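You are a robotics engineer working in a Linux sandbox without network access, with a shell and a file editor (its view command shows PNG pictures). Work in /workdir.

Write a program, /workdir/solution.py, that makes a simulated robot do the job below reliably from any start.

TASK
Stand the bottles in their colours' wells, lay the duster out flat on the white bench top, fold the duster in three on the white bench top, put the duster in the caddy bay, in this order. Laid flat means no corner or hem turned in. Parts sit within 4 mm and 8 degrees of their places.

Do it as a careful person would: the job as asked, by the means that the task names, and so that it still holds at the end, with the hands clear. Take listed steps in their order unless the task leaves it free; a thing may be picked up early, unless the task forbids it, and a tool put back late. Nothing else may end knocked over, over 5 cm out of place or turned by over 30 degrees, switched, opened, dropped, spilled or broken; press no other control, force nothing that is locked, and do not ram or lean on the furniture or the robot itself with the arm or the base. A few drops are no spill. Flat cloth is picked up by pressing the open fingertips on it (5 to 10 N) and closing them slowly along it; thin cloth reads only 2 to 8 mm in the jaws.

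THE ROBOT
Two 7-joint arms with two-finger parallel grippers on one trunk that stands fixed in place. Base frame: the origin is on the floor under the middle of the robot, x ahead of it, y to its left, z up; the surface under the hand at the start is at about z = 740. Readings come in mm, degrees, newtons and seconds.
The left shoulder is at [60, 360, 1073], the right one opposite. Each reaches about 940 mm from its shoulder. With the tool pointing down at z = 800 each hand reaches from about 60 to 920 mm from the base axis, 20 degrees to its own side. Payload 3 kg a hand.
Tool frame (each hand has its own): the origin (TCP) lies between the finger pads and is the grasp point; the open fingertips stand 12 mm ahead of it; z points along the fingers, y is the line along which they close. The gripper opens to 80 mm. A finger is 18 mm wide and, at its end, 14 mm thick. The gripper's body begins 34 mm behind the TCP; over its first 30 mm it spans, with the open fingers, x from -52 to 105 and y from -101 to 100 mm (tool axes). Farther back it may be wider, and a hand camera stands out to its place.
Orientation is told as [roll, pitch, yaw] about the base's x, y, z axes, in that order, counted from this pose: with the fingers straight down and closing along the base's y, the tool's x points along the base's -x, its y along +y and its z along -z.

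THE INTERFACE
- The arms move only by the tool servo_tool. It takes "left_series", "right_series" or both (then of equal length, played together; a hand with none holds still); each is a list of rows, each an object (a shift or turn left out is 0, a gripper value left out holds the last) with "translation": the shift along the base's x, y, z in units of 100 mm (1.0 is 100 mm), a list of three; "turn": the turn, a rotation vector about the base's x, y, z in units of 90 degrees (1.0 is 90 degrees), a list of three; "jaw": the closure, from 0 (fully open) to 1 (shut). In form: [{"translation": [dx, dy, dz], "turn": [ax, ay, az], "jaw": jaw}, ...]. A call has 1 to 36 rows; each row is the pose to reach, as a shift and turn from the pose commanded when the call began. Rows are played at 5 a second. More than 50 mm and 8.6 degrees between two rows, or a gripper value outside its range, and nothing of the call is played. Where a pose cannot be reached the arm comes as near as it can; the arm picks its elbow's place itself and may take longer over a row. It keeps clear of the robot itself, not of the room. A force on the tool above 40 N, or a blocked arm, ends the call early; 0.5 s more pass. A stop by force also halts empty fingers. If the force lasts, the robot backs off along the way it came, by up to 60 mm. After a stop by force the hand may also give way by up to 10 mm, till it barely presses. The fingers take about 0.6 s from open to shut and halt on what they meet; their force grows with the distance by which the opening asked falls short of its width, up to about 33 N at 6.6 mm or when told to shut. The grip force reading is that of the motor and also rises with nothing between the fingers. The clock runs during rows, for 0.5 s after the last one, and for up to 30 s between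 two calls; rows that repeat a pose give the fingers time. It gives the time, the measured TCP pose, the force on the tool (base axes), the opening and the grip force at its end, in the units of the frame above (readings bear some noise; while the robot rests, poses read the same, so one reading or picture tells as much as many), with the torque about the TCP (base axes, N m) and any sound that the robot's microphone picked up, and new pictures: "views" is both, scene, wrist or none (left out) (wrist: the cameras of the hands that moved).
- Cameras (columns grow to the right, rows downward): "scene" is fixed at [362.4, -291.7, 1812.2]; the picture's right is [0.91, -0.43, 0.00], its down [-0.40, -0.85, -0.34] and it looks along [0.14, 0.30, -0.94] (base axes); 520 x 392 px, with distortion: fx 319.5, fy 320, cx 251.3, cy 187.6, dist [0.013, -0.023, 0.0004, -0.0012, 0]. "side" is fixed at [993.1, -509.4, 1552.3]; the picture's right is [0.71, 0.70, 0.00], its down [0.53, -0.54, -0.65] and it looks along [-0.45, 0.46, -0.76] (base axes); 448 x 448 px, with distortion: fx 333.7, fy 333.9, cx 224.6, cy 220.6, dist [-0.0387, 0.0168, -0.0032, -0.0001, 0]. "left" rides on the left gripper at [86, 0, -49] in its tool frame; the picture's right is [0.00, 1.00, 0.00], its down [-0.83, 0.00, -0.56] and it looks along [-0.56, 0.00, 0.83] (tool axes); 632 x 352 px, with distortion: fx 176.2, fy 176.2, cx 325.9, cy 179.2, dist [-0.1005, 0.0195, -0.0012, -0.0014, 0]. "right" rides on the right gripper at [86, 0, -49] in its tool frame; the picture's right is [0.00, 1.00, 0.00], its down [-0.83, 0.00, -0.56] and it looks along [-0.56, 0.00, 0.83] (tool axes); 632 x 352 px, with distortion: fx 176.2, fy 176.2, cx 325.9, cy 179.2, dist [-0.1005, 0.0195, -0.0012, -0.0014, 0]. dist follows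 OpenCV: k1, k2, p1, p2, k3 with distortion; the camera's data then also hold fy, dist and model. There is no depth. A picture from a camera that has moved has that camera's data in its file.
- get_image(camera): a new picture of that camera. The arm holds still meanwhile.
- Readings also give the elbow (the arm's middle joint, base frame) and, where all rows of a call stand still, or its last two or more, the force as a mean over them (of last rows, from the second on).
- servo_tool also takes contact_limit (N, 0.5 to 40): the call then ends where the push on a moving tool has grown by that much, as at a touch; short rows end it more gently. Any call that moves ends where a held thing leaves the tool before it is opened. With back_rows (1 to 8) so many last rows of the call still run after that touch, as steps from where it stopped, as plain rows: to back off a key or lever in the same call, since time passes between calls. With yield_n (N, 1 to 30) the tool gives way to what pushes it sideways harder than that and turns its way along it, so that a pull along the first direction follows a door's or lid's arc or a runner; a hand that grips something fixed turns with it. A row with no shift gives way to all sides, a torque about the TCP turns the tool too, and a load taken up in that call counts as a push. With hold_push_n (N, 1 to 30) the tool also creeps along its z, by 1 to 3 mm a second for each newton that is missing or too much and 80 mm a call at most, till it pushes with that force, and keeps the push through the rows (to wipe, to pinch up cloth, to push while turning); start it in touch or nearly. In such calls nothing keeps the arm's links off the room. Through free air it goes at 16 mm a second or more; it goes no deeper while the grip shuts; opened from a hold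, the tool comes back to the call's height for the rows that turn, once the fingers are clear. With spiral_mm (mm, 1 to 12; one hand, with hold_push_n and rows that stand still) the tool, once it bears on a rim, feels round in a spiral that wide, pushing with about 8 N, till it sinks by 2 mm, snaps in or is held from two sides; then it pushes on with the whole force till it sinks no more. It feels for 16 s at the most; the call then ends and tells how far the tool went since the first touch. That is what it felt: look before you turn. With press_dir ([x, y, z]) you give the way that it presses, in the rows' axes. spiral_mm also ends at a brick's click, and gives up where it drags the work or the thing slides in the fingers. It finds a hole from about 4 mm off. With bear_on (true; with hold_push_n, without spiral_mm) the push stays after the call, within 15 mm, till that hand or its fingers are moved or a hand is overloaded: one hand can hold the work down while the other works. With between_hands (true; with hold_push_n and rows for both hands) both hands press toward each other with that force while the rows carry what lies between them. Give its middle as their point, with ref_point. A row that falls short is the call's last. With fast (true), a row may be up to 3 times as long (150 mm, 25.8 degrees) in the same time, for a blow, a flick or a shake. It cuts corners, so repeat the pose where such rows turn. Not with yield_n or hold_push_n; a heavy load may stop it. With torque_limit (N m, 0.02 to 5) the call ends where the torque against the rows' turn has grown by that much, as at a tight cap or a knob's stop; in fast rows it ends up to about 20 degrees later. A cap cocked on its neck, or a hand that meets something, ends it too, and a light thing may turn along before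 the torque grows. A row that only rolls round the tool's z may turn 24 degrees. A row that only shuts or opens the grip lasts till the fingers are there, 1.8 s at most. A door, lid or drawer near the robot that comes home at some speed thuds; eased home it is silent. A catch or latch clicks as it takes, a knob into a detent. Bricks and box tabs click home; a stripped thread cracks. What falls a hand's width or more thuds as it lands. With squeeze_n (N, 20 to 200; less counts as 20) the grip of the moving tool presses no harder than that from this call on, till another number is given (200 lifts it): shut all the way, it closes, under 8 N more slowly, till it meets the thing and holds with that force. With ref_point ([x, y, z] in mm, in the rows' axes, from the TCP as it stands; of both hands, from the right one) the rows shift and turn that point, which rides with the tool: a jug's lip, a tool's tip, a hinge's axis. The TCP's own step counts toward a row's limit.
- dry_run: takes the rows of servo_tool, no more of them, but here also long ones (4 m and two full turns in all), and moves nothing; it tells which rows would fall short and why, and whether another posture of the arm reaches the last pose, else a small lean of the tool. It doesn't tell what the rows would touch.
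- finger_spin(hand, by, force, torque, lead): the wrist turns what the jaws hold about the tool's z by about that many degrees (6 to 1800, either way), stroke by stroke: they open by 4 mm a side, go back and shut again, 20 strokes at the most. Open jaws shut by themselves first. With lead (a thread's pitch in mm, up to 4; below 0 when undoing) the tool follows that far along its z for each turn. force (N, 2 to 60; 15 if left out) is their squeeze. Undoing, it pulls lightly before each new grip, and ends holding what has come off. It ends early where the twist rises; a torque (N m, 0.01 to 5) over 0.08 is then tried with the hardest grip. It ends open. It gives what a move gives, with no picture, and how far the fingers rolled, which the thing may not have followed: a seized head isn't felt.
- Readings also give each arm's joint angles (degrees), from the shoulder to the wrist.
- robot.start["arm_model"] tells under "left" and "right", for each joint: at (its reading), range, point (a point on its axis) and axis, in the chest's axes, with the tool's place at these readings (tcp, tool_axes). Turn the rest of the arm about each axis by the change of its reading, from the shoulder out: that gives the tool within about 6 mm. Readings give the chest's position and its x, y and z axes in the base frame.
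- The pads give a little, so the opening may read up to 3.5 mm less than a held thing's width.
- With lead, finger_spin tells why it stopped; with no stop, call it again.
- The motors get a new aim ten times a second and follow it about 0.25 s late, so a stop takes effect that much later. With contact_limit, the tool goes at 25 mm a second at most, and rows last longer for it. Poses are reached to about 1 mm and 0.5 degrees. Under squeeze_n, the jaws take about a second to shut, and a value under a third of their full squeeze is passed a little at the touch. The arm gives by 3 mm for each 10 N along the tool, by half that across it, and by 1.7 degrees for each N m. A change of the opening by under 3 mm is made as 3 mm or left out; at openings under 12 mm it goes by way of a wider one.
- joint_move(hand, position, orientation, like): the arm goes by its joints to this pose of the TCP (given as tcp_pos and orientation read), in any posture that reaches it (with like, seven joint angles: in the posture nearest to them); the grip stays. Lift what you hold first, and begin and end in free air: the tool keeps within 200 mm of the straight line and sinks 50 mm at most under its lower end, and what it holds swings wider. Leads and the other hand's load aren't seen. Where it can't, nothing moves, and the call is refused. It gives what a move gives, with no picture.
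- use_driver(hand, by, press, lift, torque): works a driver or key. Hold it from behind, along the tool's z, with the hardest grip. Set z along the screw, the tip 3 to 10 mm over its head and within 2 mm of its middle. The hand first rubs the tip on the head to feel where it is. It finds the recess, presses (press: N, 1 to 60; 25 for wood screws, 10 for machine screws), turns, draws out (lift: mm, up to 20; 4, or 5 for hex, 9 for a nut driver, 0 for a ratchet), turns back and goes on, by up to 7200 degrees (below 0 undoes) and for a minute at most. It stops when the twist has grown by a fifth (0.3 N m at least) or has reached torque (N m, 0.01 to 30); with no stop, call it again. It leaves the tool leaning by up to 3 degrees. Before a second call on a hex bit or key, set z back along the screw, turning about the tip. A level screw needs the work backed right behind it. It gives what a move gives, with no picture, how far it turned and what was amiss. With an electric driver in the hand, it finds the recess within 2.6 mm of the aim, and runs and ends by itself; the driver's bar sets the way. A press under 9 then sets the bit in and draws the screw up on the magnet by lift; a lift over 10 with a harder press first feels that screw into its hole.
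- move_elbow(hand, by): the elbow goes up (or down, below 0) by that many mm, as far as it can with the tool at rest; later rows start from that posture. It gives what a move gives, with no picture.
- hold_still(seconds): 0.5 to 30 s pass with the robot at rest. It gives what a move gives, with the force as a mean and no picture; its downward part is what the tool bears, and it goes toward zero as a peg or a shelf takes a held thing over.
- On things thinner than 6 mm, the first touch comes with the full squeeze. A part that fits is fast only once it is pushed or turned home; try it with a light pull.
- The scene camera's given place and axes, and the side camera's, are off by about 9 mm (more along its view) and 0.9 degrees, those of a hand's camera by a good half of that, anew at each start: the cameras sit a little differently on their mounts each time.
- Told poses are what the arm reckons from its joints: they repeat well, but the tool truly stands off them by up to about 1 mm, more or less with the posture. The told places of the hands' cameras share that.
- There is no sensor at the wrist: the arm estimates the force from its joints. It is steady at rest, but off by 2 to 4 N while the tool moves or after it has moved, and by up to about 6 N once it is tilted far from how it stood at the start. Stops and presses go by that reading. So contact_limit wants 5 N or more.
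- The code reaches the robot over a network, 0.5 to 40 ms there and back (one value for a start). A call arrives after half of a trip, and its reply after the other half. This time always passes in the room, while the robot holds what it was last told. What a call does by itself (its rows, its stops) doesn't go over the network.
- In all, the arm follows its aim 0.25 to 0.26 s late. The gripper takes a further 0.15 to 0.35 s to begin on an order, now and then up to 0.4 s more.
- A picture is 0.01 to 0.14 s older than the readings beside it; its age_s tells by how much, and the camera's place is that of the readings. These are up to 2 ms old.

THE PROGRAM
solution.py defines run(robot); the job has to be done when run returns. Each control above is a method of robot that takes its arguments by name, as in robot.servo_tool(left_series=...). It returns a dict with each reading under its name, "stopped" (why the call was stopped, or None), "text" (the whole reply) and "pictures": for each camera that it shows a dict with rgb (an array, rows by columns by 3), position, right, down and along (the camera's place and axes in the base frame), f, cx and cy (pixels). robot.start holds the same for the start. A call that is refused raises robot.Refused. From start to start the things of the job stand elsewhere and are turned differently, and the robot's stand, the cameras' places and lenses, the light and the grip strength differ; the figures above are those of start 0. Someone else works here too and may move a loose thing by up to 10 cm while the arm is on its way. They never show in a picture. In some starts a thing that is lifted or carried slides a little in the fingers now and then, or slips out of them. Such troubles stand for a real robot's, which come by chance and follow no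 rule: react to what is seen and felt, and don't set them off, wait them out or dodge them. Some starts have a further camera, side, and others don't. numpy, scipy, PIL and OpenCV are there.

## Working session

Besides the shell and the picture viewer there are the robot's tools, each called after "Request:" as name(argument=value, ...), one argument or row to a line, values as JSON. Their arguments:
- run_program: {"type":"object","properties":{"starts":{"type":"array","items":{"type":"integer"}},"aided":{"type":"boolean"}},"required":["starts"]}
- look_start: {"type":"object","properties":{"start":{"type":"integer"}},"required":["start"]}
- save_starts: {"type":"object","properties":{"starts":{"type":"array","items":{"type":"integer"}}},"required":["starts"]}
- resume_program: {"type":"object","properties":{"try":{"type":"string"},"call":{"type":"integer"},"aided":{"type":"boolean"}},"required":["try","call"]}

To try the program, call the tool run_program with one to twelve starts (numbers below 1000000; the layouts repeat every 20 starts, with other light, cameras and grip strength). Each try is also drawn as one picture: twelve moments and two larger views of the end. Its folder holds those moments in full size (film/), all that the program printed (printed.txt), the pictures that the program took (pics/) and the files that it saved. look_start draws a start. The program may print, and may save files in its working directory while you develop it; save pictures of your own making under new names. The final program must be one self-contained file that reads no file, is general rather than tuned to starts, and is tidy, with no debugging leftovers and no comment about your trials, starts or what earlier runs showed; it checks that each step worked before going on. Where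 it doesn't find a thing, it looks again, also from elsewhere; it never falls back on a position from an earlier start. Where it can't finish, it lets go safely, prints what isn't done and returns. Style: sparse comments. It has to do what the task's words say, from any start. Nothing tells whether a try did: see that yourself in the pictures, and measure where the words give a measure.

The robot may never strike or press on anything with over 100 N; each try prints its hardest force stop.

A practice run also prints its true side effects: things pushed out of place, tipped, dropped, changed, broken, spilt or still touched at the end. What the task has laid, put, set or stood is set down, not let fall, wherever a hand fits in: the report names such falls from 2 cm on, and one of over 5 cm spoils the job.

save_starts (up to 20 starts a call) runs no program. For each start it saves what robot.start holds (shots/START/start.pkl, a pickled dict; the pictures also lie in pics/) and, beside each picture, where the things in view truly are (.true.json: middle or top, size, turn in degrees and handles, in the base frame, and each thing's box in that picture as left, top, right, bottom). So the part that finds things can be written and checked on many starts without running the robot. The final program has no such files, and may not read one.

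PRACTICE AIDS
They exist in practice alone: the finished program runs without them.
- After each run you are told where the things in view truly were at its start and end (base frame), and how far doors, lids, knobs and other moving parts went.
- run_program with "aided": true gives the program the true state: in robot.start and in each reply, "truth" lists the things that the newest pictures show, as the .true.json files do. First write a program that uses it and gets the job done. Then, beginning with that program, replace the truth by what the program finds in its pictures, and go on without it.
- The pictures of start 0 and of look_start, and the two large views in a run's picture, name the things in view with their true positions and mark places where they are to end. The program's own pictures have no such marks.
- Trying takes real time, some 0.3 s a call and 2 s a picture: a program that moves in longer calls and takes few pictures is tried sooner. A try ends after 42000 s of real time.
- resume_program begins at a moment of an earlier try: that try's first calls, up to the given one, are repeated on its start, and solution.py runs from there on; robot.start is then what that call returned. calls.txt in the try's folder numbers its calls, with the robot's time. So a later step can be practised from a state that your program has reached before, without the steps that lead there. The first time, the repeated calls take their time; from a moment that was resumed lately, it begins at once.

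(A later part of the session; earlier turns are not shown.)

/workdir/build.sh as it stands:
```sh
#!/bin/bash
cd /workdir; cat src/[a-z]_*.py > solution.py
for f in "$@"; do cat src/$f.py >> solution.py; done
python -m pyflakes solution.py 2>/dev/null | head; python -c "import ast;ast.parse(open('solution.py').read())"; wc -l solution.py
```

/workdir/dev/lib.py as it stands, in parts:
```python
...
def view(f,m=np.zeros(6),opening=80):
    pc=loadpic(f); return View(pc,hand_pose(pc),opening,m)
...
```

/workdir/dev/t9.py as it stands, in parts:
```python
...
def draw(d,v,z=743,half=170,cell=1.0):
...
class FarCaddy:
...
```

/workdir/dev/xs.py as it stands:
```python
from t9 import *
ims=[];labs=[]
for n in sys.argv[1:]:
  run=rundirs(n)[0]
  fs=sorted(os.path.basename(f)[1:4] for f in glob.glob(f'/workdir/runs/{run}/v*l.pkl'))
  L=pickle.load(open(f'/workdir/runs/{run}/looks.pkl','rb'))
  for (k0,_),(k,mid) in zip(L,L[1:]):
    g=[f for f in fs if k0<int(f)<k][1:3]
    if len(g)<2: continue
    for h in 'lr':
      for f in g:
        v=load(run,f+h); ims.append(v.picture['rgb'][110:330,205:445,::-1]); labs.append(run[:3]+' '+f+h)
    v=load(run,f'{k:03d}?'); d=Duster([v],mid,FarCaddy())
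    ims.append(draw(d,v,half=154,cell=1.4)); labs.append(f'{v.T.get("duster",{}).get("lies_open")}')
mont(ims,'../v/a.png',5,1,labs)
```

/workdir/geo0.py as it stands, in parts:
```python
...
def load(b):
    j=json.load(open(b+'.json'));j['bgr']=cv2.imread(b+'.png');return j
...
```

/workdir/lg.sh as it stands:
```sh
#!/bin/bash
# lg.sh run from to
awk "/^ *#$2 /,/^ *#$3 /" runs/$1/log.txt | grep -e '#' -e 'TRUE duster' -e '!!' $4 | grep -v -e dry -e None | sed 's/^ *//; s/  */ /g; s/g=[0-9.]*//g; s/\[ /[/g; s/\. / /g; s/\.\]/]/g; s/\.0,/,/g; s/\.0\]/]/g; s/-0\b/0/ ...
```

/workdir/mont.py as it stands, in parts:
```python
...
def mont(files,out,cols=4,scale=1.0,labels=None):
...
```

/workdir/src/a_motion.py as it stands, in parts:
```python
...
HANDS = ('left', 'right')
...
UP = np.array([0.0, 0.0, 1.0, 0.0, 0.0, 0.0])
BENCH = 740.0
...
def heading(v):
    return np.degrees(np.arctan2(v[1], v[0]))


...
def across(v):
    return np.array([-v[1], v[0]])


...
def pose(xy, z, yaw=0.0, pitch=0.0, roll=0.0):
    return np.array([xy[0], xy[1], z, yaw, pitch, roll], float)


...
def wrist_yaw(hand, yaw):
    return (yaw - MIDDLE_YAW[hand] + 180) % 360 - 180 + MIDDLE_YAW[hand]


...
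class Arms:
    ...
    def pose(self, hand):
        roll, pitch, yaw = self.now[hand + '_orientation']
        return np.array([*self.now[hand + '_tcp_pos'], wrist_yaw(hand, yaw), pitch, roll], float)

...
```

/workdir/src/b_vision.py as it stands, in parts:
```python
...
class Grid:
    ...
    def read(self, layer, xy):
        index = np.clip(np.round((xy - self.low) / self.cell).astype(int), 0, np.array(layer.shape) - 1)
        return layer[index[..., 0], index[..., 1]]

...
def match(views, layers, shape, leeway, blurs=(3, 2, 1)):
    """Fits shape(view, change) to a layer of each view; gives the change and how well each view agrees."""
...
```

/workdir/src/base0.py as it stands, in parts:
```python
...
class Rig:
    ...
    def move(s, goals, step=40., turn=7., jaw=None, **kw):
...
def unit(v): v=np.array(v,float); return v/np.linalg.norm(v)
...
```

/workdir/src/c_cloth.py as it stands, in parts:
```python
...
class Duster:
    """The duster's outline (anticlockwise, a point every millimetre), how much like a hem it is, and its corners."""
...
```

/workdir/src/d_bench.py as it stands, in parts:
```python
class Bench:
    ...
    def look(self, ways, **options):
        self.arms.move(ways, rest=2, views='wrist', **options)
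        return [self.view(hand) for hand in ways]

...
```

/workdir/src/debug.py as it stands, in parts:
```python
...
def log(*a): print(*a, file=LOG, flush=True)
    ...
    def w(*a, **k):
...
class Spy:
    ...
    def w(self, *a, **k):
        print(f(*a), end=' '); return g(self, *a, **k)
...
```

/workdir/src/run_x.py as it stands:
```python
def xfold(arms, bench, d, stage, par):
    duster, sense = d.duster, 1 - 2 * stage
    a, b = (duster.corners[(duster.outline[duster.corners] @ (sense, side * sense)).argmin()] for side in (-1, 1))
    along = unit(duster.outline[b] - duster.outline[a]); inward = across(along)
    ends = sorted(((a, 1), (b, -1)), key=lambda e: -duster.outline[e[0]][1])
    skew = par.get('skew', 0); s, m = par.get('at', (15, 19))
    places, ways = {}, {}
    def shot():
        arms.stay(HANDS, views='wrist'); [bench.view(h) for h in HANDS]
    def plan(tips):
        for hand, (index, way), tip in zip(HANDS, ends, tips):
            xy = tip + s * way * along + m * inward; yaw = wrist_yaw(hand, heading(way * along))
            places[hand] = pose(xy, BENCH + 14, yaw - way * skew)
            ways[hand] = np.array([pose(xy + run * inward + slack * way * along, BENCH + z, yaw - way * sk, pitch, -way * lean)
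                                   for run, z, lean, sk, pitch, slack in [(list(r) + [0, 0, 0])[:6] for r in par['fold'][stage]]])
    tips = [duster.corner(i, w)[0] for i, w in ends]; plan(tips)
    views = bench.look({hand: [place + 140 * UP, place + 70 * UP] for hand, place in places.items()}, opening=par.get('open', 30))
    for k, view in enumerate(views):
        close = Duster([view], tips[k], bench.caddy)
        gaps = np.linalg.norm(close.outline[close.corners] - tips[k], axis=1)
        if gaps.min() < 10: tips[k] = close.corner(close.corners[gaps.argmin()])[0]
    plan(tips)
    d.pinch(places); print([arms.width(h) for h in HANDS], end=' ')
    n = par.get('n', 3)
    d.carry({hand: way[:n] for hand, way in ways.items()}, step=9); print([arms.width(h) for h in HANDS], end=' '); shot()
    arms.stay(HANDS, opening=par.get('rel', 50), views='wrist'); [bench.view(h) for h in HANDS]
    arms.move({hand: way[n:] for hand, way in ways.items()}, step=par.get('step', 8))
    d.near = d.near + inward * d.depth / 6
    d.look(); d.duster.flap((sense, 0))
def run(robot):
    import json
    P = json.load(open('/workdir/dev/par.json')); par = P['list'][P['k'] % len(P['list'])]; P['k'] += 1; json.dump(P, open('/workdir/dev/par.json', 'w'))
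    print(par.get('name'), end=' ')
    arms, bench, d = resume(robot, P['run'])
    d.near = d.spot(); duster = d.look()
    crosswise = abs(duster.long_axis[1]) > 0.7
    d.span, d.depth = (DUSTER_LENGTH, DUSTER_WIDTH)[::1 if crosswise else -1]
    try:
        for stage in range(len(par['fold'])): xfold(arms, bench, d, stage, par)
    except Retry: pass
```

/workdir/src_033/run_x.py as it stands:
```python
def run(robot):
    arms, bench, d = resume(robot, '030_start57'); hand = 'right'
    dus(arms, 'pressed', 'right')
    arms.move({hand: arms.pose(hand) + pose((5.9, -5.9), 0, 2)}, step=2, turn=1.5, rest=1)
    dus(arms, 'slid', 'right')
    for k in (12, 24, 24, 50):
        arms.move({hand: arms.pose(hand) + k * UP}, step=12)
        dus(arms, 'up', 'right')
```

Request:
resume_program(
  try="035_start54",
  call=169,
  aided=true,
)

```text
start 54: the program ran to its end; ended at 418 s after 13 calls; force stops 0; side effects: none; picture: runs/039_start54/film.png
truly, at the start (base frame, mm): glass cleaner bottle middle [567.0, 467.0, 818.0], turned 15.0 degrees; bath cleaner bottle middle [678.0, 294.0, 818.0], turned 91.0 degrees; wood polish bottle middle [825.0, 348.0, 818.0], turned 26.0 degrees; air freshener bottle middle [443.0, 402.0, 818.0], turned 13.0 degrees; duster middle [450.0, 167.0, 757.0], its own corners [[473.0, 179.0, 743.0], [548.0, 95.0, 742.0], [421.0, 68.0, 745.0], [361.0, 220.0, 748.0]], 41% lying open; white bench top top [695.0, 0.0, 740.0], turned -90.0 degrees; caddy bay top [525.0, -263.0, 744.0], turned -90.0 degrees; caddy middle [525.0, -300.0, 767.0], turned -90.0 degrees; caddy leaflet middle [899.0, 48.0, 873.0], turned -104.0 degrees
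truly, at the end (base frame, mm): glass cleaner bottle middle [640.0, -374.0, 822.0], turned 10.0 degrees; bath cleaner bottle middle [564.0, -374.0, 822.0], turned 91.0 degrees; wood polish bottle middle [486.0, -374.0, 822.0], turned 27.0 degrees; air freshener bottle middle [408.0, -375.0, 822.0], turned 9.0 degrees; duster middle [514.0, 75.0, 745.0], its own corners [[537.0, 192.0, 759.0], [526.0, -41.0, 763.0], [601.0, -50.0, 743.0], [612.0, 195.0, 751.0]], 62% lying open; white bench top top [695.0, 0.0, 740.0], turned -90.0 degrees; caddy bay top [525.0, -263.0, 744.0], turned -90.0 degrees; caddy leaflet middle [899.0, 48.0, 873.0], turned -104.0 degrees
high L1 272x250 o=1.00/1.0 c4 k0 b0 z11; [3.7, 3.7] [3.4, 2.8] L13 260x168 o=0.63/0.62 c4 k245 b0 z23; flap 87
```

Request:
resume_program(
  try="035_start54",
  call=169,
  aided=true,
)

```text
start 54: the program ran to its end; ended at 417 s after 13 calls; force stops 0; side effects: none; picture: runs/040_start54/film.png
truly, at the start (base frame, mm): glass cleaner bottle middle [567.0, 467.0, 818.0], turned 15.0 degrees; bath cleaner bottle middle [678.0, 294.0, 818.0], turned 91.0 degrees; wood polish bottle middle [825.0, 348.0, 818.0], turned 26.0 degrees; air freshener bottle middle [443.0, 402.0, 818.0], turned 13.0 degrees; duster middle [450.0, 167.0, 757.0], its own corners [[473.0, 179.0, 743.0], [548.0, 95.0, 742.0], [421.0, 68.0, 745.0], [361.0, 220.0, 748.0]], 41% lying open; white bench top top [695.0, 0.0, 740.0], turned -90.0 degrees; caddy bay top [525.0, -263.0, 744.0], turned -90.0 degrees; caddy middle [525.0, -300.0, 767.0], turned -90.0 degrees; caddy leaflet middle [899.0, 48.0, 873.0], turned -104.0 degrees
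truly, at the end (base frame, mm): glass cleaner bottle middle [640.0, -374.0, 822.0], turned 10.0 degrees; bath cleaner bottle middle [564.0, -374.0, 822.0], turned 91.0 degrees; wood polish bottle middle [486.0, -374.0, 822.0], turned 27.0 degrees; air freshener bottle middle [408.0, -375.0, 822.0], turned 9.0 degrees; duster middle [517.0, 79.0, 745.0], its own corners [[535.0, 199.0, 760.0], [531.0, -32.0, 767.0], [596.0, -50.0, 743.0], [615.0, 195.0, 751.0]], 61% lying open; white bench top top [695.0, 0.0, 740.0], turned -90.0 degrees; caddy bay top [525.0, -263.0, 744.0], turned -90.0 degrees; caddy leaflet middle [899.0, 48.0, 873.0], turned -104.0 degrees
slack L1 273x250 o=1.00/1.0 c4 k0 b0 z11; [3.7, 3.1] [3.4, 2.8] L13 259x164 o=0.61/0.61 c4 k243 b0 z27; flap 89
```

```bash
cd /workdir/dev; rm ../v/a.png; python xs.py 38 39 40
```

```text
(no output)
```

View /workdir/v/a.png

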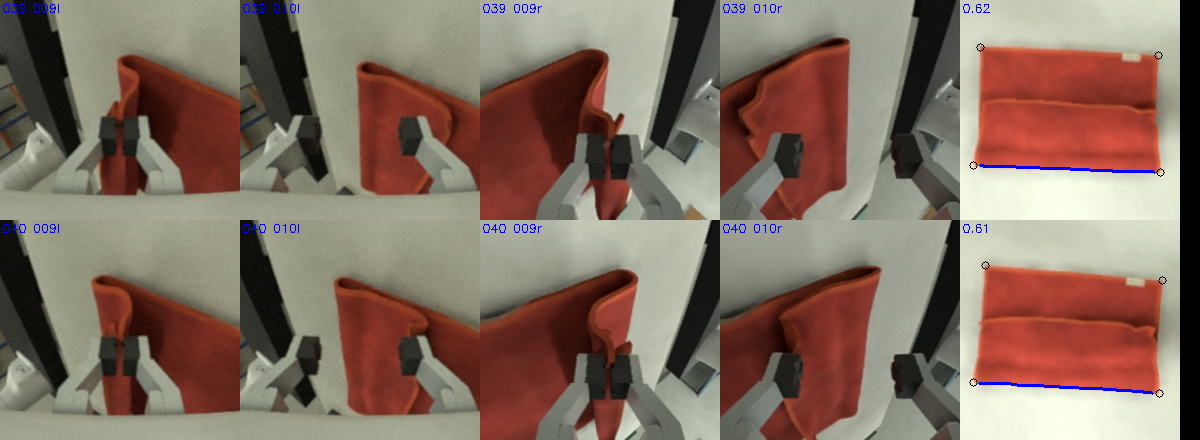

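```bash
cd /workdir && cat > dev/par.json <<'EOF'
{"run":"035_start54","k":0,"list":[
{"name":"both","fold":[[[22,60,0,0,0,10],[62,76,20,0,0,14],[106,65,42,0,0,4],[146,68,42],[146,95,0]],[[22,60,0,0,0,10],[62,80,20,0,0,14],[108,71,42,0,0,4],[148,74,42],[148,100,0]]]},
{"name":"deep","at":[15,23],"fold":[[[22,60,0,0,0,10],[60,76,20,0,0,14],[100,63,42,0,0,4],[140,68,42],[140,95,0]],[[22,60,0,0,0,10],[60,80,20,0,0,14],[102,69,42,0,0,4],[142,74,42],[142,100,0]]]}
]}
EOF
```

```text
(no output)
```

Request:
resume_program(
  try="035_start54",
  call=169,
  aided=true,
)

```text
start 54: the program ran to its end; ended at 452 s after 24 calls; force stops 0; side effects: none; picture: runs/041_start54/film.png
truly, at the start (base frame, mm): glass cleaner bottle middle [567.0, 467.0, 818.0], turned 15.0 degrees; bath cleaner bottle middle [678.0, 294.0, 818.0], turned 91.0 degrees; wood polish bottle middle [825.0, 348.0, 818.0], turned 26.0 degrees; air freshener bottle middle [443.0, 402.0, 818.0], turned 13.0 degrees; duster middle [450.0, 167.0, 757.0], its own corners [[473.0, 179.0, 743.0], [548.0, 95.0, 742.0], [421.0, 68.0, 745.0], [361.0, 220.0, 748.0]], 41% lying open; white bench top top [695.0, 0.0, 740.0], turned -90.0 degrees; caddy bay top [525.0, -263.0, 744.0], turned -90.0 degrees; caddy middle [525.0, -300.0, 767.0], turned -90.0 degrees; caddy leaflet middle [899.0, 48.0, 873.0], turned -104.0 degrees
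truly, at the end (base frame, mm): glass cleaner bottle middle [640.0, -374.0, 822.0], turned 10.0 degrees; bath cleaner bottle middle [564.0, -374.0, 822.0], turned 91.0 degrees; wood polish bottle middle [486.0, -374.0, 822.0], turned 27.0 degrees; air freshener bottle middle [408.0, -375.0, 822.0], turned 9.0 degrees; duster middle [497.0, 87.0, 748.0], its own corners [[533.0, 212.0, 758.0], [511.0, -19.0, 767.0], [476.0, -45.0, 756.0], [466.0, 194.0, 766.0]], 36% lying open; white bench top top [695.0, 0.0, 740.0], turned -90.0 degrees; caddy bay top [525.0, -263.0, 744.0], turned -90.0 degrees; caddy leaflet middle [899.0, 48.0, 873.0], turned -104.0 degrees
both L1 273x249 o=1.00/1.0 c4 k0 b0 z11; [3.7, 4.0] [3.4, 2.8] L12 260x188 o=0.67/0.67 c4 k244 b0 z26; flap 77 [4.0, 3.7] [3.7, 3.1] L24 274x97 o=0.37/0.36 c4 k483 b0 z32; flap 68
```

Request:
resume_program(
  try="035_start54",
  call=169,
  aided=true,
)

```text
start 54: the program ran to its end; ended at 444 s after 24 calls; force stops 0; side effects: none; picture: runs/042_start54/film.png
truly, at the start (base frame, mm): glass cleaner bottle middle [567.0, 467.0, 818.0], turned 15.0 degrees; bath cleaner bottle middle [678.0, 294.0, 818.0], turned 91.0 degrees; wood polish bottle middle [825.0, 348.0, 818.0], turned 26.0 degrees; air freshener bottle middle [443.0, 402.0, 818.0], turned 13.0 degrees; duster middle [450.0, 167.0, 757.0], its own corners [[473.0, 179.0, 743.0], [548.0, 95.0, 742.0], [421.0, 68.0, 745.0], [361.0, 220.0, 748.0]], 41% lying open; white bench top top [695.0, 0.0, 740.0], turned -90.0 degrees; caddy bay top [525.0, -263.0, 744.0], turned -90.0 degrees; caddy middle [525.0, -300.0, 767.0], turned -90.0 degrees; caddy leaflet middle [899.0, 48.0, 873.0], turned -104.0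 degrees
truly, at the end (base frame, mm): glass cleaner bottle middle [640.0, -374.0, 822.0], turned 10.0 degrees; bath cleaner bottle middle [564.0, -374.0, 822.0], turned 91.0 degrees; wood polish bottle middle [486.0, -374.0, 822.0], turned 27.0 degrees; air freshener bottle middle [408.0, -375.0, 822.0], turned 9.0 degrees; duster middle [501.0, 92.0, 750.0], its own corners [[494.0, 210.0, 763.0], [466.0, -21.0, 763.0], [534.0, -28.0, 743.0], [534.0, 214.0, 750.0]], 34% lying open; white bench top top [695.0, 0.0, 740.0], turned -90.0 degrees; caddy bay top [525.0, -263.0, 744.0], turned -90.0 degrees; caddy leaflet middle [899.0, 48.0, 873.0], turned -104.0 degrees
deep L1 272x251 o=1.00/1.0 c4 k0 b0 z11; [4.0, 3.7] [3.7, 3.1] L13 258x182 o=0.68/0.67 c4 k221 b0 z26; flap 25 [3.7, 3.7] [3.4, 3.7] L24 263x99 o=0.36/0.34 c4 k492 b0 z35; flap 59
```

```bash
cd /workdir/dev; rm ../v/a.png; python xs.py 41 42
```

```text
(no output)
```

View /workdir/v/a.png

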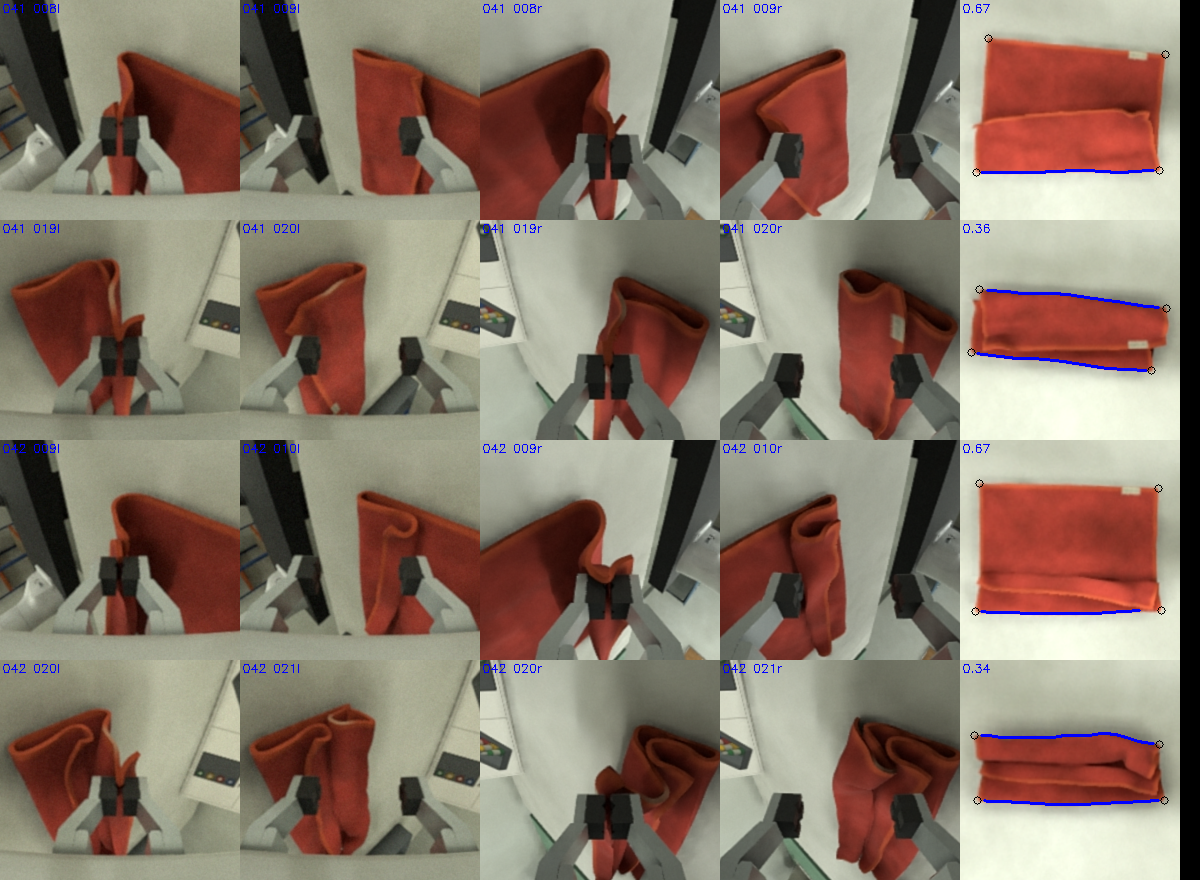

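```bash
cd /workdir && python - <<'EOF'
s=open('src/run_x.py').read()
s=s.replace('''def run(robot):''','''def xwipe(arms, bench, d, stage, par):
    duster, sense = d.duster, 1 - 2 * stage
    a, b = (duster.corners[(duster.outline[duster.corners] @ (sense, side * sense)).argmin()] for side in (-1, 1))
    along = unit(duster.outline[b] - duster.outline[a]); inward = across(along)
    ends = sorted(((a, 1), (b, -1)), key=lambda e: -duster.outline[e[0]][1])
    flap = duster.flap((sense, 0))
    ways = {hand: np.array([pose(duster.outline[index] + par.get('side', 30) * way * along + (flap + run) * inward, BENCH + z, wrist_yaw(hand, heading(way * along)), 0, -way * lean)
                   for run, z, lean in par['wipe']]) for hand, (index, way) in zip(HANDS, ends)}
    arms.move({h: w[0] + 100 * UP for h, w in ways.items()}, opening=par.get('wopen', 0), views='wrist'); [bench.view(h) for h in HANDS]
    arms.move({h: w[:2] for h, w in ways.items()}, step=(25, 6), views='wrist'); [bench.view(h) for h in HANDS]
    arms.move({h: w[2:3] for h, w in ways.items()}, step=par.get('wstep', 6), views='wrist'); [bench.view(h) for h in HANDS]
    arms.move({h: w[3:] for h, w in ways.items()}, step=par.get('wstep', 6))
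    d.look(); d.duster.flap((sense, 0))
def run(robot):''').replace('''xfold(arms, bench, d, stage, par)
    except''','''
            xfold(arms, bench, d, stage, par)
            if 'wipe' in par: xwipe(arms, bench, d, stage, par)
    except''')
open('src/run_x.py','w').write(s)
EOF
./build.sh debug exp run_x; cat > dev/par.json <<'EOF'
{"run":"035_start54","k":0,"list":[
{"name":"deep+wipe","at":[15,23],"wipe":[[-18,50,0],[-18,20,0],[20,20,0],[55,26,0],[70,50,0]],"fold":[[[22,60,0,0,0,10],[60,76,20,0,0,14],[105,60,42,0,0,4],[140,68,42],[140,95,0]],[[22,60,0,0,0,10],[66,80,20,0,0,14],[122,69,42,0,0,4],[162,74,42],[162,100,0]]]}
]}
EOF
```

```text
1642 solution.py
```

Request:
resume_program(
  try="035_start54",
  call=169,
  aided=true,
)

```text
start 54: the program ran to its end; ended at 488 s after 39 calls; force stops 0; side effects: none; picture: runs/043_start54/film.png
truly, at the start (base frame, mm): glass cleaner bottle middle [567.0, 467.0, 818.0], turned 15.0 degrees; bath cleaner bottle middle [678.0, 294.0, 818.0], turned 91.0 degrees; wood polish bottle middle [825.0, 348.0, 818.0], turned 26.0 degrees; air freshener bottle middle [443.0, 402.0, 818.0], turned 13.0 degrees; duster middle [450.0, 167.0, 757.0], its own corners [[473.0, 179.0, 743.0], [548.0, 95.0, 742.0], [421.0, 68.0, 745.0], [361.0, 220.0, 748.0]], 41% lying open; white bench top top [695.0, 0.0, 740.0], turned -90.0 degrees; caddy bay top [525.0, -263.0, 744.0], turned -90.0 degrees; caddy middle [525.0, -300.0, 767.0], turned -90.0 degrees; caddy leaflet middle [899.0, 48.0, 873.0], turned -104.0 degrees
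truly, at the end (base frame, mm): glass cleaner bottle middle [640.0, -374.0, 822.0], turned 10.0 degrees; bath cleaner bottle middle [564.0, -374.0, 822.0], turned 91.0 degrees; wood polish bottle middle [486.0, -374.0, 822.0], turned 27.0 degrees; air freshener bottle middle [408.0, -375.0, 822.0], turned 9.0 degrees; duster middle [448.0, 91.0, 750.0], its own corners [[448.0, 212.0, 752.0], [441.0, -29.0, 752.0], [442.0, -30.0, 764.0], [430.0, 212.0, 771.0]], 28% lying open; white bench top top [695.0, 0.0, 740.0], turned -90.0 degrees; caddy bay top [525.0, -263.0, 744.0], turned -90.0 degrees
deep+wipe L1 272x251 o=1.00/1.0 c4 k0 b0 z11; [4.7, 3.7] [4.3, 3.1] L13 256x177 o=0.66/0.64 c4 k239 b0 z26; flap 16 flap 16 L20 254x175 o=0.64/0.65 c4 k234 b0 z24; flap 23 [4.0, 4.0] [3.7, 4.0] L32 264x71 o=0.28/0.27 c4 k485 b0 z34; flap 40 flap 40 L39 263x77 o=0.28/0.28 c4 k480 b0 z31; flap 40
```

```bash
cd /workdir/dev; rm ../v/a.png; python xs.py 43
```

```text
(no output)
```

View /workdir/v/a.png

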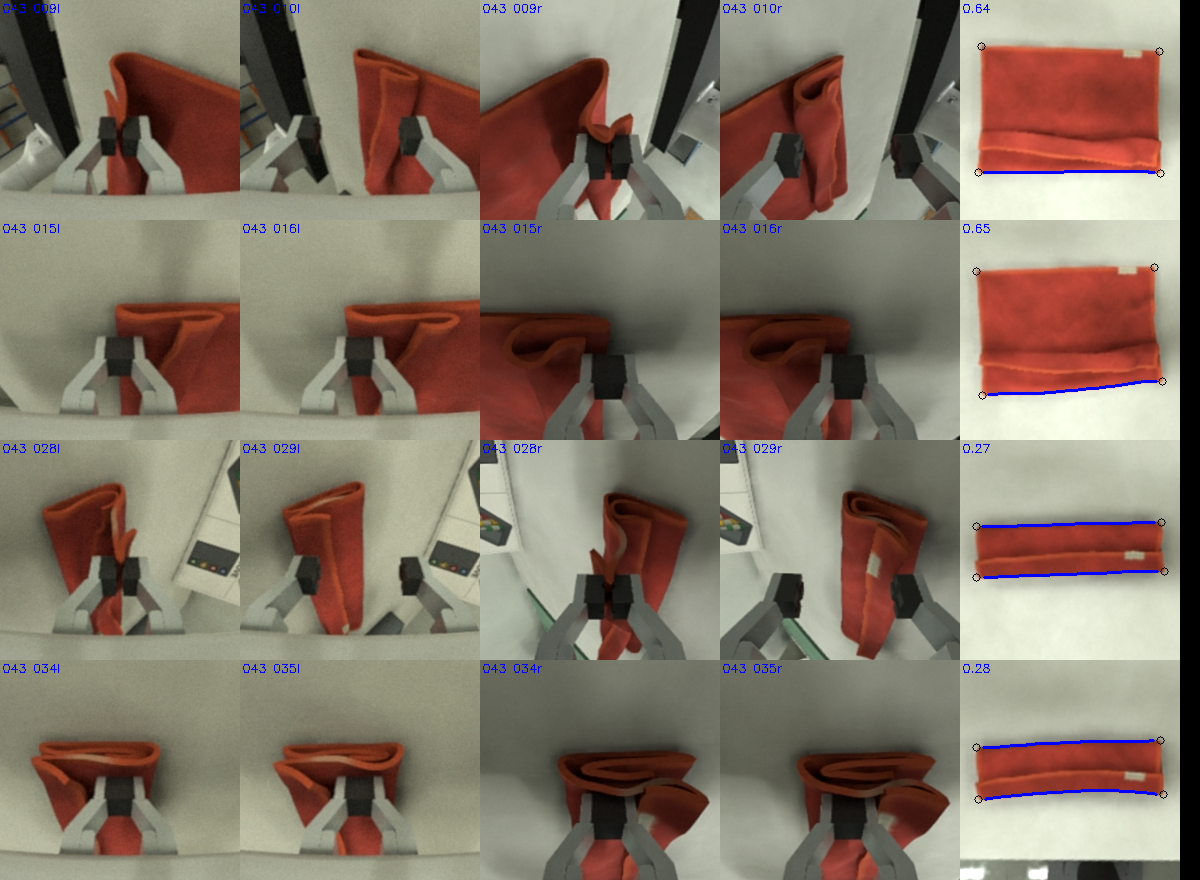

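```bash
cd /workdir && ./lg.sh 033_start49 128 132; echo; ./lg.sh 035_start53 262 266; echo; ./lg.sh 035_start57 188 192; echo; ./lg.sh 035_start59 179 183; echo;  ./lg.sh 035_start42 167 172; echo; ./lg.sh 035_start51 145 152;  grep -m3 -A1 "#14[89] " runs/035_start51/log.txt | cut -c1-600
```

```text
#128 t=290.1 l16 [407 101 824.4][-85 0 0] F[1 -1 1] w=29.9 q3=3 r16 [423.4 -140.8 824.2][93 0 0] F[0 0 0] w=29.9 q3=44 
#129 t=292.1 l6 [409.2 92.4 761.5][-85 0 0] F[1 0 1] w=29.9 q3=2 r6 [422.3 -140.3 762 ][94 0 0] F[0 1 1] w=29.9 q3=28 
#130 t=293.8 l6 [409.4 92.7 755.4][-85 0 0] F[-1 0 8] w=29.9 q3=1 r6 [422.9 -139.8 755.7][94 0 0] F[-1 2 7] w=29.9 q3=26 
#131 t=295.3 l1 [409.8 92.4 755.7][-85 0 0] F[0 -1 7] w=0.0 q3=1 r1 [423.1 -140.1 755.6][94 0 0] F[0 2 9] w=6.3 q3=26 
#132 t=296.2 l2 [408.9 93.2 764.7][-85 0 0] F[0 0 0] w=0.0 q3=2 r2 [421.9 -139.9 764.8][94 0 0] F[1 1 0] w=5.8 q3=28 

#262 t=623.3 l16 [285.5 118.8 824.1][-89 0 0] F[1 1 -1] w=30.0 q3=14 r16 [292.3 -101.2 823.4][91 0 0] F[0 -2 1] w=29.5 q3=35 
#263 t=625.2 l6 [286.1 113.5 762 ][-89 0 0] F[1 2 -1] w=30.0 q3=0 r6 [291 -102.3 761.8][91 0 0] F[0 -1 0] w=29.5 q3=8 
#264 t=627.0 l6 [286.4 113.4 755 ][-89 0 0] F[0 3 8] w=30.0 q3=-2 r6 [292 -102.2 755.1][91 0 0] F[-2 -4 9] w=29.5 q3=5 
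#265 t=632.5 l1 [286.8 112.5 755.6][-89 0 0] F[2 -1 9] w=0.0 q3=-2 r1 [292.4 -101.2 755.5][91 0 0] F[0 0 8] w=3.4 q3=6 
#266 t=633.5 l2 [286.2 113.8 764.5][-89 0 0] F[1 2 -1] w=0.0 q3=0 r2 [291.6 -103 764.6][91 0 0] F[1 -1 -1] w=3.4 q3=10 stopped in row 2 (left hand): the held thing left the tool; the commanded pose is

#188 t=403.4 l6 [389.9 160.3 761.9][-96 0 0] F[-1 0 1] w=30.0 q3=144 r6 [367.5 -52.6 761.9][82 0 0] F[1 0 1] w=30.2 q3=32 
#189 t=405.2 l6 [390.3 160.1 755.2][-96 0 0] F[-1 0 6] w=30.0 q3=146 r6 [367.8 -51.8 755.8][82 0 0] F[1 1 5] w=30.2 q3=31 
#190 t=406.9 l6 [390.4 160.1 755.1][-96 0 0] F[-2 0 8] w=30.0 q3=146 r6 [367.9 -51.7 755.4][82 0 0] F[0 0 8] w=30.2 q3=31 
#191 t=412.4 l1 [390.5 159.7 755.1][-95 0 0] F[-1 -3 7] w=3.6 q3=146 r1 [367.9 -51.3 755.6][82 0 0] F[1 1 8] w=0.0 q3=31 
#192 t=413.5 l2 [390.5 160.1 764.5][-95 0 0] F[2 1 -1] w=3.4 q3=144 r2 [367.3 -52.3 764.8][82 0 0] F[2 0 -1] w=0.0 q3=33 stopped in row 2 (right hand): the held thing left the tool; the commanded pose

#179 t=408.6 l6 [350.3 155.5 762.2][-88 0 0] F[-2 0 1] w=30.0 q3=9 r6 [363.7 -77.5 762.3][95 0 0] F[-2 -1 0] w=30.2 q3=30 
#180 t=410.4 l6 [350 155.2 756 ][-88 0 0] F[-1 0 5] w=30.0 q3=7 r6 [363.8 -77.3 754.8][95 0 0] F[-1 0 6] w=30.2 q3=28 
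#181 t=412.1 l6 [350.1 155.2 755.5][-88 0 0] F[-1 0 8] w=30.0 q3=6 r6 [363.8 -77.3 754.7][95 0 0] F[-1 0 8] w=30.2 q3=28 
#182 t=417.6 l1 [350.9 154.5 756 ][-88 0 0] F[1 -1 8] w=0.0 q3=5 r1 [363.5 -76.8 754.9][95 0 0] F[-1 1 8] w=3.6 q3=28 
#183 t=418.5 l2 [350.9 156 766.3][-88 0 0] F[-1 0 1] w=0.0 q3=10 r2 [363.4 -77.9 763.4][95 0 0] F[-1 0 -2] w=3.4 q3=30 stopped in row 2 (left hand): the held thing left the tool; the commanded pose is

#167 t=385.7 l6 [500.9 174.1 761.4][-89 0 0] F[0 0 2] w=30.5 q3=30 r6 [494.5 -54.6 762.1][88 0 0] F[0 0 2] w=29.8 q3=30 
#168 t=388.3 l6 [501.8 174 755.4][-89 0 0] F[0 0 7] w=29.3 q3=29 r6 [494.5 -54.7 755.2][88 0 0] F[0 -1 6] w=29.8 q3=29 
#169 t=390.0 l6 [501.8 174.1 755.4][-89 0 0] F[0 0 7] w=29.3 q3=29 r6 [494.6 -54.6 755 ][88 0 0] F[0 -2 8] w=29.8 q3=29 
#170 t=395.6 l1 [501.8 174 755.3][-89 0 0] F[0 0 8] w=7.5 q3=29 r1 [494.1 -53.7 755.5][88 0 0] F[0 0 7] w=2.8 q3=29 
#171 t=396.4 l2 [500.7 174.8 764.2][-89 0 0] F[-1 1 1] w=3.9 q3=31 r2 [494.2 -54.2 764.7][88 0 0] F[-1 0 -1] w=0.0 q3=30 stopped in row 2 (right hand): the held thing left the tool; the commanded pose
!! Retry in carry:1225 call 171
#172 t=397.4 l2 [500.9 174.8 764.4][-89 0 0] F[-1 1 1] w=3.9 q3=31 

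#145 t=325.8 l23 [312.7 198.5 755.3][-46 0 0] F[-1 -1 5] w=0.0 q3=5 
#146 t=330.9 r23 [504.9 0.4 754.8][134 0 0] F[0 -1 5] w=0.0 q3=24 
#147 t=333.0 l6 [312.2 199.3 845 ][-46 0 0] F[1 -1 0] w=0.0 q3=-48 r6 [504.6 0.5 842.4][134 0 0] F[1 1 -1] w=0.0 q3=31 
#148 t=336.1 l12 [429.8 460.1 1080.4][0 0 0] F[-1 -1 0] w=0.0 q3=-48 
#149 t=338.8 r11 [411.4 152 965.3][90 20 0] F[0 0 1] w=79.8 q3=30 
TRUE duster [414, 93, 743] [[531, 224, 742], [287, 224, 750], [299, -41, 744], [538, -36, 754]] 0.99 754.0
    #148 t=336.1 l12 [ 429.8  460.1 1080.4][-0. -0.  0.] F[-1. -1. -0.] w=0.0 q3=-48   
    #149 t=338.8 r11 [411.4 152.  965.3][90. 20.  0.] F[ 0. -0.  1.] w=79.8 q3=30   
       TRUE duster [414.0, 93.0, 743.0]  [[531.0, 224.0, 742.0], [287.0, 224.0, 750.0], [299.0, -41.0, 744.0], [538.0, -36.0, 754.0]] 0.99 754.0
```

```bash
cd /workdir && grep -A16 "def press" src_033/f_duster.py; ./lg.sh 035_start51 153 160;  grep -E "#15[4-6] " runs/035_start51/log.txt | cut -c1-700; python - <<'EOF'
import re,glob
for r in sorted(glob.glob('/workdir/runs/03[35]_*')):
    L=[l for l in open(r+'/log.txt') if re.match(r' *#\d+ t=',l)]
    out=[]
    for a,b in zip(L,L[1:]):
        if re.search(r' l1 .* r1 ',b) and 'w=3' in a+'' and re.search(r'w=(29|30)\.',a):
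            out.append(round(float(re.search(r't=([\d.]+)',b)[1])-float(re.search(r't=([\d.]+)',a)[1]),1))
    print(r[-11:],out[:14])
EOF
```

```text
    def press(self, places, push, opening=None):
        arms = self.arms
        ways = {hand: [place + 45 * UP, place + 8 * UP] for hand, place in places.items()}
        if not arms.move(ways, step=(30, 8), opening=opening):
            raise Retry
        for _ in range(4):
            arms.stay(places, 6, hold_push_n=push)
            if all(arms.force(hand)[2] > push - 2 for hand in places):
                break

    def pinch(self, places):
        self.press(places, 8)
        self.arms.stay(places, opening=0, squeeze_n=40)
        self.carry({hand: self.arms.pose(hand) + 12 * UP for hand in places}, step=6)

    def carry(self, ways, **options):
        if not self.arms.move(ways, **options) or not all(map(self.holds, ways)):
#153 t=343.6 l16 [304.2 215.8 823.6][-87 0 0] F[0 0 0] w=30.0 q3=-69 r16 [316.6 -27.5 824.3][90 0 0] F[1 0 1] w=30.4 q3=30 
#154 t=344.7 l6 [303.3 215.8 816.2][-87 0 0] F[0 -1 0] w=30.0 q3=-72 r6 [316.7 -25.2 798.6][90 0 0] F[1 -1 0] w=30.4 q3=24 {'left hand out of reach, approached as far as the arm can': "row 1 (row 1: t
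!! Retry in press:1212 call 154
#155 t=345.8 l1 [303.8 216.5 816.2][-87 0 0] F[0 -1 1] w=39.9 q3=-72 r1 [316.8 -25.4 798.6][90 0 0] F[1 -2 0] w=40.3 q3=24 
#156 t=347.4 l5 [304.2 216.2 875.4][-87 0 0] F[0 0 0] w=39.9 q3=-58 r5 [317 -25.8 858.4][90 0 0] F[1 0 0] w=40.3 q3=35 
#157 t=351.1 l16 [429.1 460.7 1080.5][0 0 0] F[0 -1 -1] w=39.9 q3=-47 
#158 t=353.6 r9 [414.7 149.7 965.4][90 20 0] F[0 -1 0] w=80.2 q3=34 
#160 t=357.9 l16 [304.7 216 823.9][-86 0 0] F[1 0 0] w=30.0 q3=-68 r16 [316.5 -27.2 824 ][93 0 0] F[1 -1 2] w=29.6 q3=34 
        #154 t=344.7 l6 [303.3 215.8 816.2][-87.   0.  -0.] F[-0. -1.  0.] w=30.0 q3=-72 r6 [316.7 -25.2 798.6][90. -0. -0.] F[ 1. -1.  0.] w=30.4 q3=24   {'left hand out of reach, approached as far as the arm can': "row 1 (row 1: the arm would meet the robot's body; short by 17.0 mm and 0.0 degrees)"}
    #155 t=345.8 l1 [303.8 216.5 816.2][-87.   0.  -0.] F[-0. -1.  1.] w=39.9 q3=-72 r1 [316.8 -25.4 798.6][90. -0. -0.] F[ 1. -2.  0.] w=40.3 q3=24   
    #156 t=347.4 l5 [304.2 216.2 875.4][-87.   0.  -0.] F[-0. -0. -0.] w=39.9 q3=-58 r5 [317.  -25.8 858.4][90. -0. -0.] F[ 1. -0.  0.] w=40.3 q3=35   
033_start43 [5.6, 5.6]
033_start44 [5.5, 5.6, 5.5, 5.5, 2.1, 5.5, 5.5, 5.5, 1.1, 5.5]
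033_start47 [5.5, 1.9, 5.5, 2.3]
033_start48 [2.0, 5.5, 5.5, 5.5]
033_start49 [2.6, 5.5]
033_start50 [5.5, 5.6, 5.6]
033_start51 [1.9, 5.5, 5.5, 2.3, 1.9, 1.7, 2.5, 2.0, 5.5, 2.2, 5.5, 5.5, 2.7, 5.5]
033_start53 [5.5, 5.5, 2.3, 5.5, 5.6, 5.6, 5.6, 5.5, 5.5, 5.5]
033_start55 [5.5, 5.6]
033_start56 [5.6, 5.5, 5.5, 5.6]
033_start58 [5.5, 5.5, 1.1, 5.5, 2.6, 2.6, 5.6, 5.5, 1.4, 5.5, 5.6, 5.5, 2.1, 5.5]
033_start59 [1.9, 5.5, 5.5, 5.5, 1.1, 2.3, 5.5, 5.5, 5.5, 5.5, 5.5, 5.5, 1.4, 1.1]
035_start42 [1.9, 5.5, 5.5, 2.2, 5.5, 5.5, 5.5, 2.7, 5.5, 1.1, 5.5, 5.5, 5.5]
035_start43 [5.5, 5.6, 5.5]
035_start44 [5.5, 1.2, 1.2, 1.3, 1.2, 1.2, 1.2, 1.3, 1.2, 1.3, 1.2, 1.3, 1.2, 1.2]
035_start45 [2.6, 5.5, 5.5, 1.1, 1.1, 2.3, 5.5, 5.6, 5.5]
035_start48 [5.6, 2.1, 5.6, 5.5]
035_start51 [2.4, 1.1, 1.1, 1.1, 1.1, 1.1, 1.2, 1.1, 1.1, 1.1, 1.1, 1.0, 1.2, 5.5]
035_start52 [1.1, 5.6, 5.5, 5.5, 5.6, 5.5, 5.5, 5.5]
035_start53 [5.5, 5.5, 5.5, 2.3, 5.5, 5.5, 5.6, 2.1, 5.5, 1.1, 5.5]
035_start54 [5.5, 5.5, 2.1, 5.6, 5.5, 5.6, 5.5, 5.5, 5.5, 5.5, 5.5, 5.5, 5.5, 5.5]
035_start57 [1.1, 5.5, 5.5, 2.9, 5.5, 2.1, 5.5]
035_start58 [5.5, 5.6]
035_start59 [5.5, 5.5, 5.5, 5.5, 5.5, 5.5, 5.5, 5.5, 5.5, 2.1]
```

```bash
cd /workdir && head -c 900 runs/035_start44/printed.txt; echo; ./lg.sh 035_start44 141 149 | head -8; grep -A4 "#14[34] " runs/035_start44/log.txt | grep "take\[" | head -2; echo; head -c 1500 runs/035_start45/printed.txt; echo; ./lg.sh 035_start45 272 280; cd dev; cat > t31.py <<'EOF'
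from t9 import *
ims=[];labs=[]
for run,k in (('035_start44',145),('035_start45',279)):
    L=pickle.load(open(f'/workdir/runs/{run}/looks.pkl','rb')); n,mid=[l for l in L if l[0]<k][-1]
    v=load(run,f'{n:03d}?'); d=Duster([v],mid,FarCaddy()); ims.append(draw(d,v,half=170,cell=1)); labs.append(f'{run} {n} {mid}')
for h in 'lr':
    v=load('035_start44','145'+h); ims.append(v.picture['rgb'][:340,156:496,::-1]); labs.append(h)
mont(ims,'../v/a.png',4,1,labs)
EOF
python t31.py
```

```text
seated 110 [544.   4.]; L112 216x208 o=0.50/0.49 c3 k138 b1 z47; FLIP FLIP <11> L128 253x219 o=0.79/0.79 c4 k258 b0 z25; SAME SAME SAME <6> L145 261x253 o=0.93/0.91 c4 k128 b0 z26; FLIP <-7> !! Retry  in take:1203 call 147
L151 262x252 o=0.93/0.91 c4 k127 b0 z26; FLIP <-7> !! Retry  in take:1203 call 153
L157 262x252 o=0.93/0.91 c4 k125 b0 z26; FLIP <-7> !! Retry  in take:1203 call 159
L163 262x252 o=0.93/0.91 c4 k124 b0 z26; FLIP <-8> !! Retry  in take:1203 call 165
L169 262x252 o=0.93/0.91 c4 k125 b0 z26; FLIP <-7> !! Retry  in take:1203 call 171
L176 262x252 o=0.93/0.91 c4 k126 b0 z26; FLIP <-7> !! Retry  in take:1203 call 178
L182 262x252 o=0.93/0.91 c4 k126 b0 z26; FLIP <-7> !! Retry  in take:1203 call 184
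L188 262x252 o=0.93/0.91 c4 k128 b0 z26; FLIP <-7> !! Retry  in take:1203 call 190
L194 263x252 o=0.93/0.91 c4 k127 b0 z26; FLIP <-7> !! Retry  in take:1203 call 196
L200 263x252 
#141 t=306.8 l24 [439 108.1 772.1][-90 0 0] F[-1 -2 0] w=4.3 q3=19 r24 [439 -100.2 771.9][90 0 0] F[1 -2 0] w=3.6 q3=136 
#142 t=308.3 l1 [438.9 108 772.2][-90 0 0] F[-2 0 0] w=30.4 q3=18 r1 [439 -100.3 772 ][90 0 0] F[1 -2 0] w=29.5 q3=136 
#143 t=309.9 l5 [438.9 107.9 832.5][-90 0 0] F[-2 0 0] w=30.4 q3=29 r5 [438.8 -100.2 832.2][90 0 0] F[1 -2 -1] w=29.5 q3=124 
#144 t=314.0 l18 [430.4 460.8 1079.9][0 0 0] F[-2 1 1] w=30.4 q3=16 r18 [430 -440.2 1079.3][0 0 0] F[1 -2 0] w=29.5 q3=43 
#145 t=318.7 r16 [543.8 59.5 965 ][90 20 0] F[0 -3 -1] w=80.0 q3=124 
TRUE duster [523, -12, 744] [[410, 127, 742], [456, -99, 742], [636, -153, 745], [649, 77, 764]] 0.91 766.0
#147 t=323.0 l17 [645.8 73.7 824.2][-94 0 0] F[-2 1 0] w=30.4 q3=30 r17 [619.3 -136.7 824 ][85 0 0] F[-1 -2 0] w=30.4 q3=134 
!! Retry in take:1203 call 147

seated 116 [544.  52.]; L118 207x201 o=0.47/0.46 c3 k262 b0 z50; FLIP DRAG L133 265x221 o=0.71/0.69 c3 k247 b0 z38; FLIP <78> L146 276x225 o=0.90/0.88 c4 k260 b0 z29; SAME <1> L160 273x248 o=1.00/0.99 c4 k0 b0 z17; SMOOTH L177 273x251 o=1.02/1.0 c4 k0 b0 z11; FOLD <0> L190 279x163 o=0.66/0.65 c4 k261 b0 z20; flap 80 FOLD <-1> L201 292x68 o=0.28/0.28 c4 k519 b1 z40; flap 14 !! Retry  in advance:1133 call 201
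L203 292x68 o=0.28/0.28 c4 k518 b2 z40; SAME <-4> L218 288x76 o=0.29/0.29 c4 k482 b1 z43; FLIP <-1> L234 283x119 o=0.46/0.42 c4 k261 b0 z35; FLIP <-2> !! Retry  in carry:1225 call 240
L244 284x128 o=0.49/0.47 c4 k266 b0 z32; FLIP DRAG !! Retry  in carry:1225 call 251
L255 282x129 o=0.51/0.48 c4 k263 b1 z27; FLIP DRAG DRAG L267 280x131 o=0.54/0.52 c4 k254 b0 z27; FLIP <34> !! Retry  in carry:1225 call 274
L279 281x131 o=0.53/0.52 c4 k229 b0 z27; HANG !! Retry  in carry:1225 call 285
L289 281x132 o=0.54/0.52 c4 k257 b0 z27; HANG !! Retry  in carry:1225 call 295
L299 282x133 o=0.54/0.53 c4 k258 b0 z27; HANG !! Retry  in carry:1225 call 306
L310 283x134 o=0.55/0.53 c4 k258 b0 z25; HANG !! Retry  in carry:1225 call 316
L320 283x136 o=0.56/0.55 c4 k255 b0 z21; HANG !! Retry  in carry:1225 call 326
L330 281x140 o=0.57/0.55 c4 k259 b0 z21; HANG !! Retry  in carry:1225 call 336
L340 282x142 o=0.57/0.55 c4 k264 b0 z22; HANG !! Retry  in carry:1225 call 346
L350 280x142 o=0.57/0.56 c4 k260 b0 z22; HANG !! Retry  in carry:1225 call 356
L360 281x142 o=0.57/0.56 c4 k259 b0 z22; HANG !! 
#272 t=644.9 l6 [412.1 81.4 758.7][-58 0 0] F[1 0 6] w=30.3 q3=23 r6 [542.7 -112.9 758.9][129 0 0] F[1 -1 7] w=30.0 q3=26 
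#273 t=650.5 l1 [412.4 81.4 758.8][-58 0 0] F[1 1 7] w=4.4 q3=23 r1 [542.8 -112.7 758.9][130 0 0] F[1 0 9] w=1.1 q3=27 
#274 t=651.9 l2 [411.2 81.8 767.1][-58 0 0] F[-1 0 1] w=4.4 q3=25 r2 [541.9 -113.2 767.4][130 0 0] F[2 -1 -2] w=0.0 q3=28 
!! Retry in carry:1225 call 274
#275 t=652.9 l2 [411.2 81.8 767.1][-58 0 0] F[-1 0 1] w=4.4 q3=25 
#276 t=654.2 l1 [411.2 81.8 767.1][-58 0 0] F[-1 0 0] w=40.3 q3=25 r1 [541.9 -113.2 767.4][130 0 0] F[2 -1 -2] w=40.0 q3=28 
#277 t=655.8 l5 [412.1 82 827.6][-58 0 0] F[0 0 -1] w=40.3 q3=38 r5 [541.8 -113.4 827.6][129 0 0] F[1 -2 0] w=40.0 q3=35 
#278 t=659.9 l14 [429.1 458.8 1079.6][0 0 0] F[-2 -1 1] w=40.3 q3=18 
#279 t=662.6 r11 [507.8 63.5 965 ][90 20 0] F[-1 0 -2] w=79.9 q3=36 
TRUE duster [505, 6, 748] [[550, -119, 742], [515, -140, 753], [381, 87, 743], [417, 105, 743]] 0.52 767.0
#280 t=667.6 r21 [518.9 -90.4 960.1][-61 3 0] F[-1 -1 0] w=30.0 q3=19 Traceback (most recent call last):
  File "/workdir/dev/t31.py", line 7, in <module>
    v=load('035_start44','145'+h); ims.append(v.picture['rgb'][:340,156:496,::-1]); labs.append(h)
  File "/workdir/dev/lib.py", line 35, in load
    pc,hp,w,m,T=pickle.load(open(glob.glob(f'/workdir/runs/{run}/v{name}.pkl')[0],'rb'))
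                                 ~~~~~~~~~~~~~~~~~~~~~~~~~~~~~~~~~~~~~~~~~~~~~^^^
IndexError: list index out of range
```

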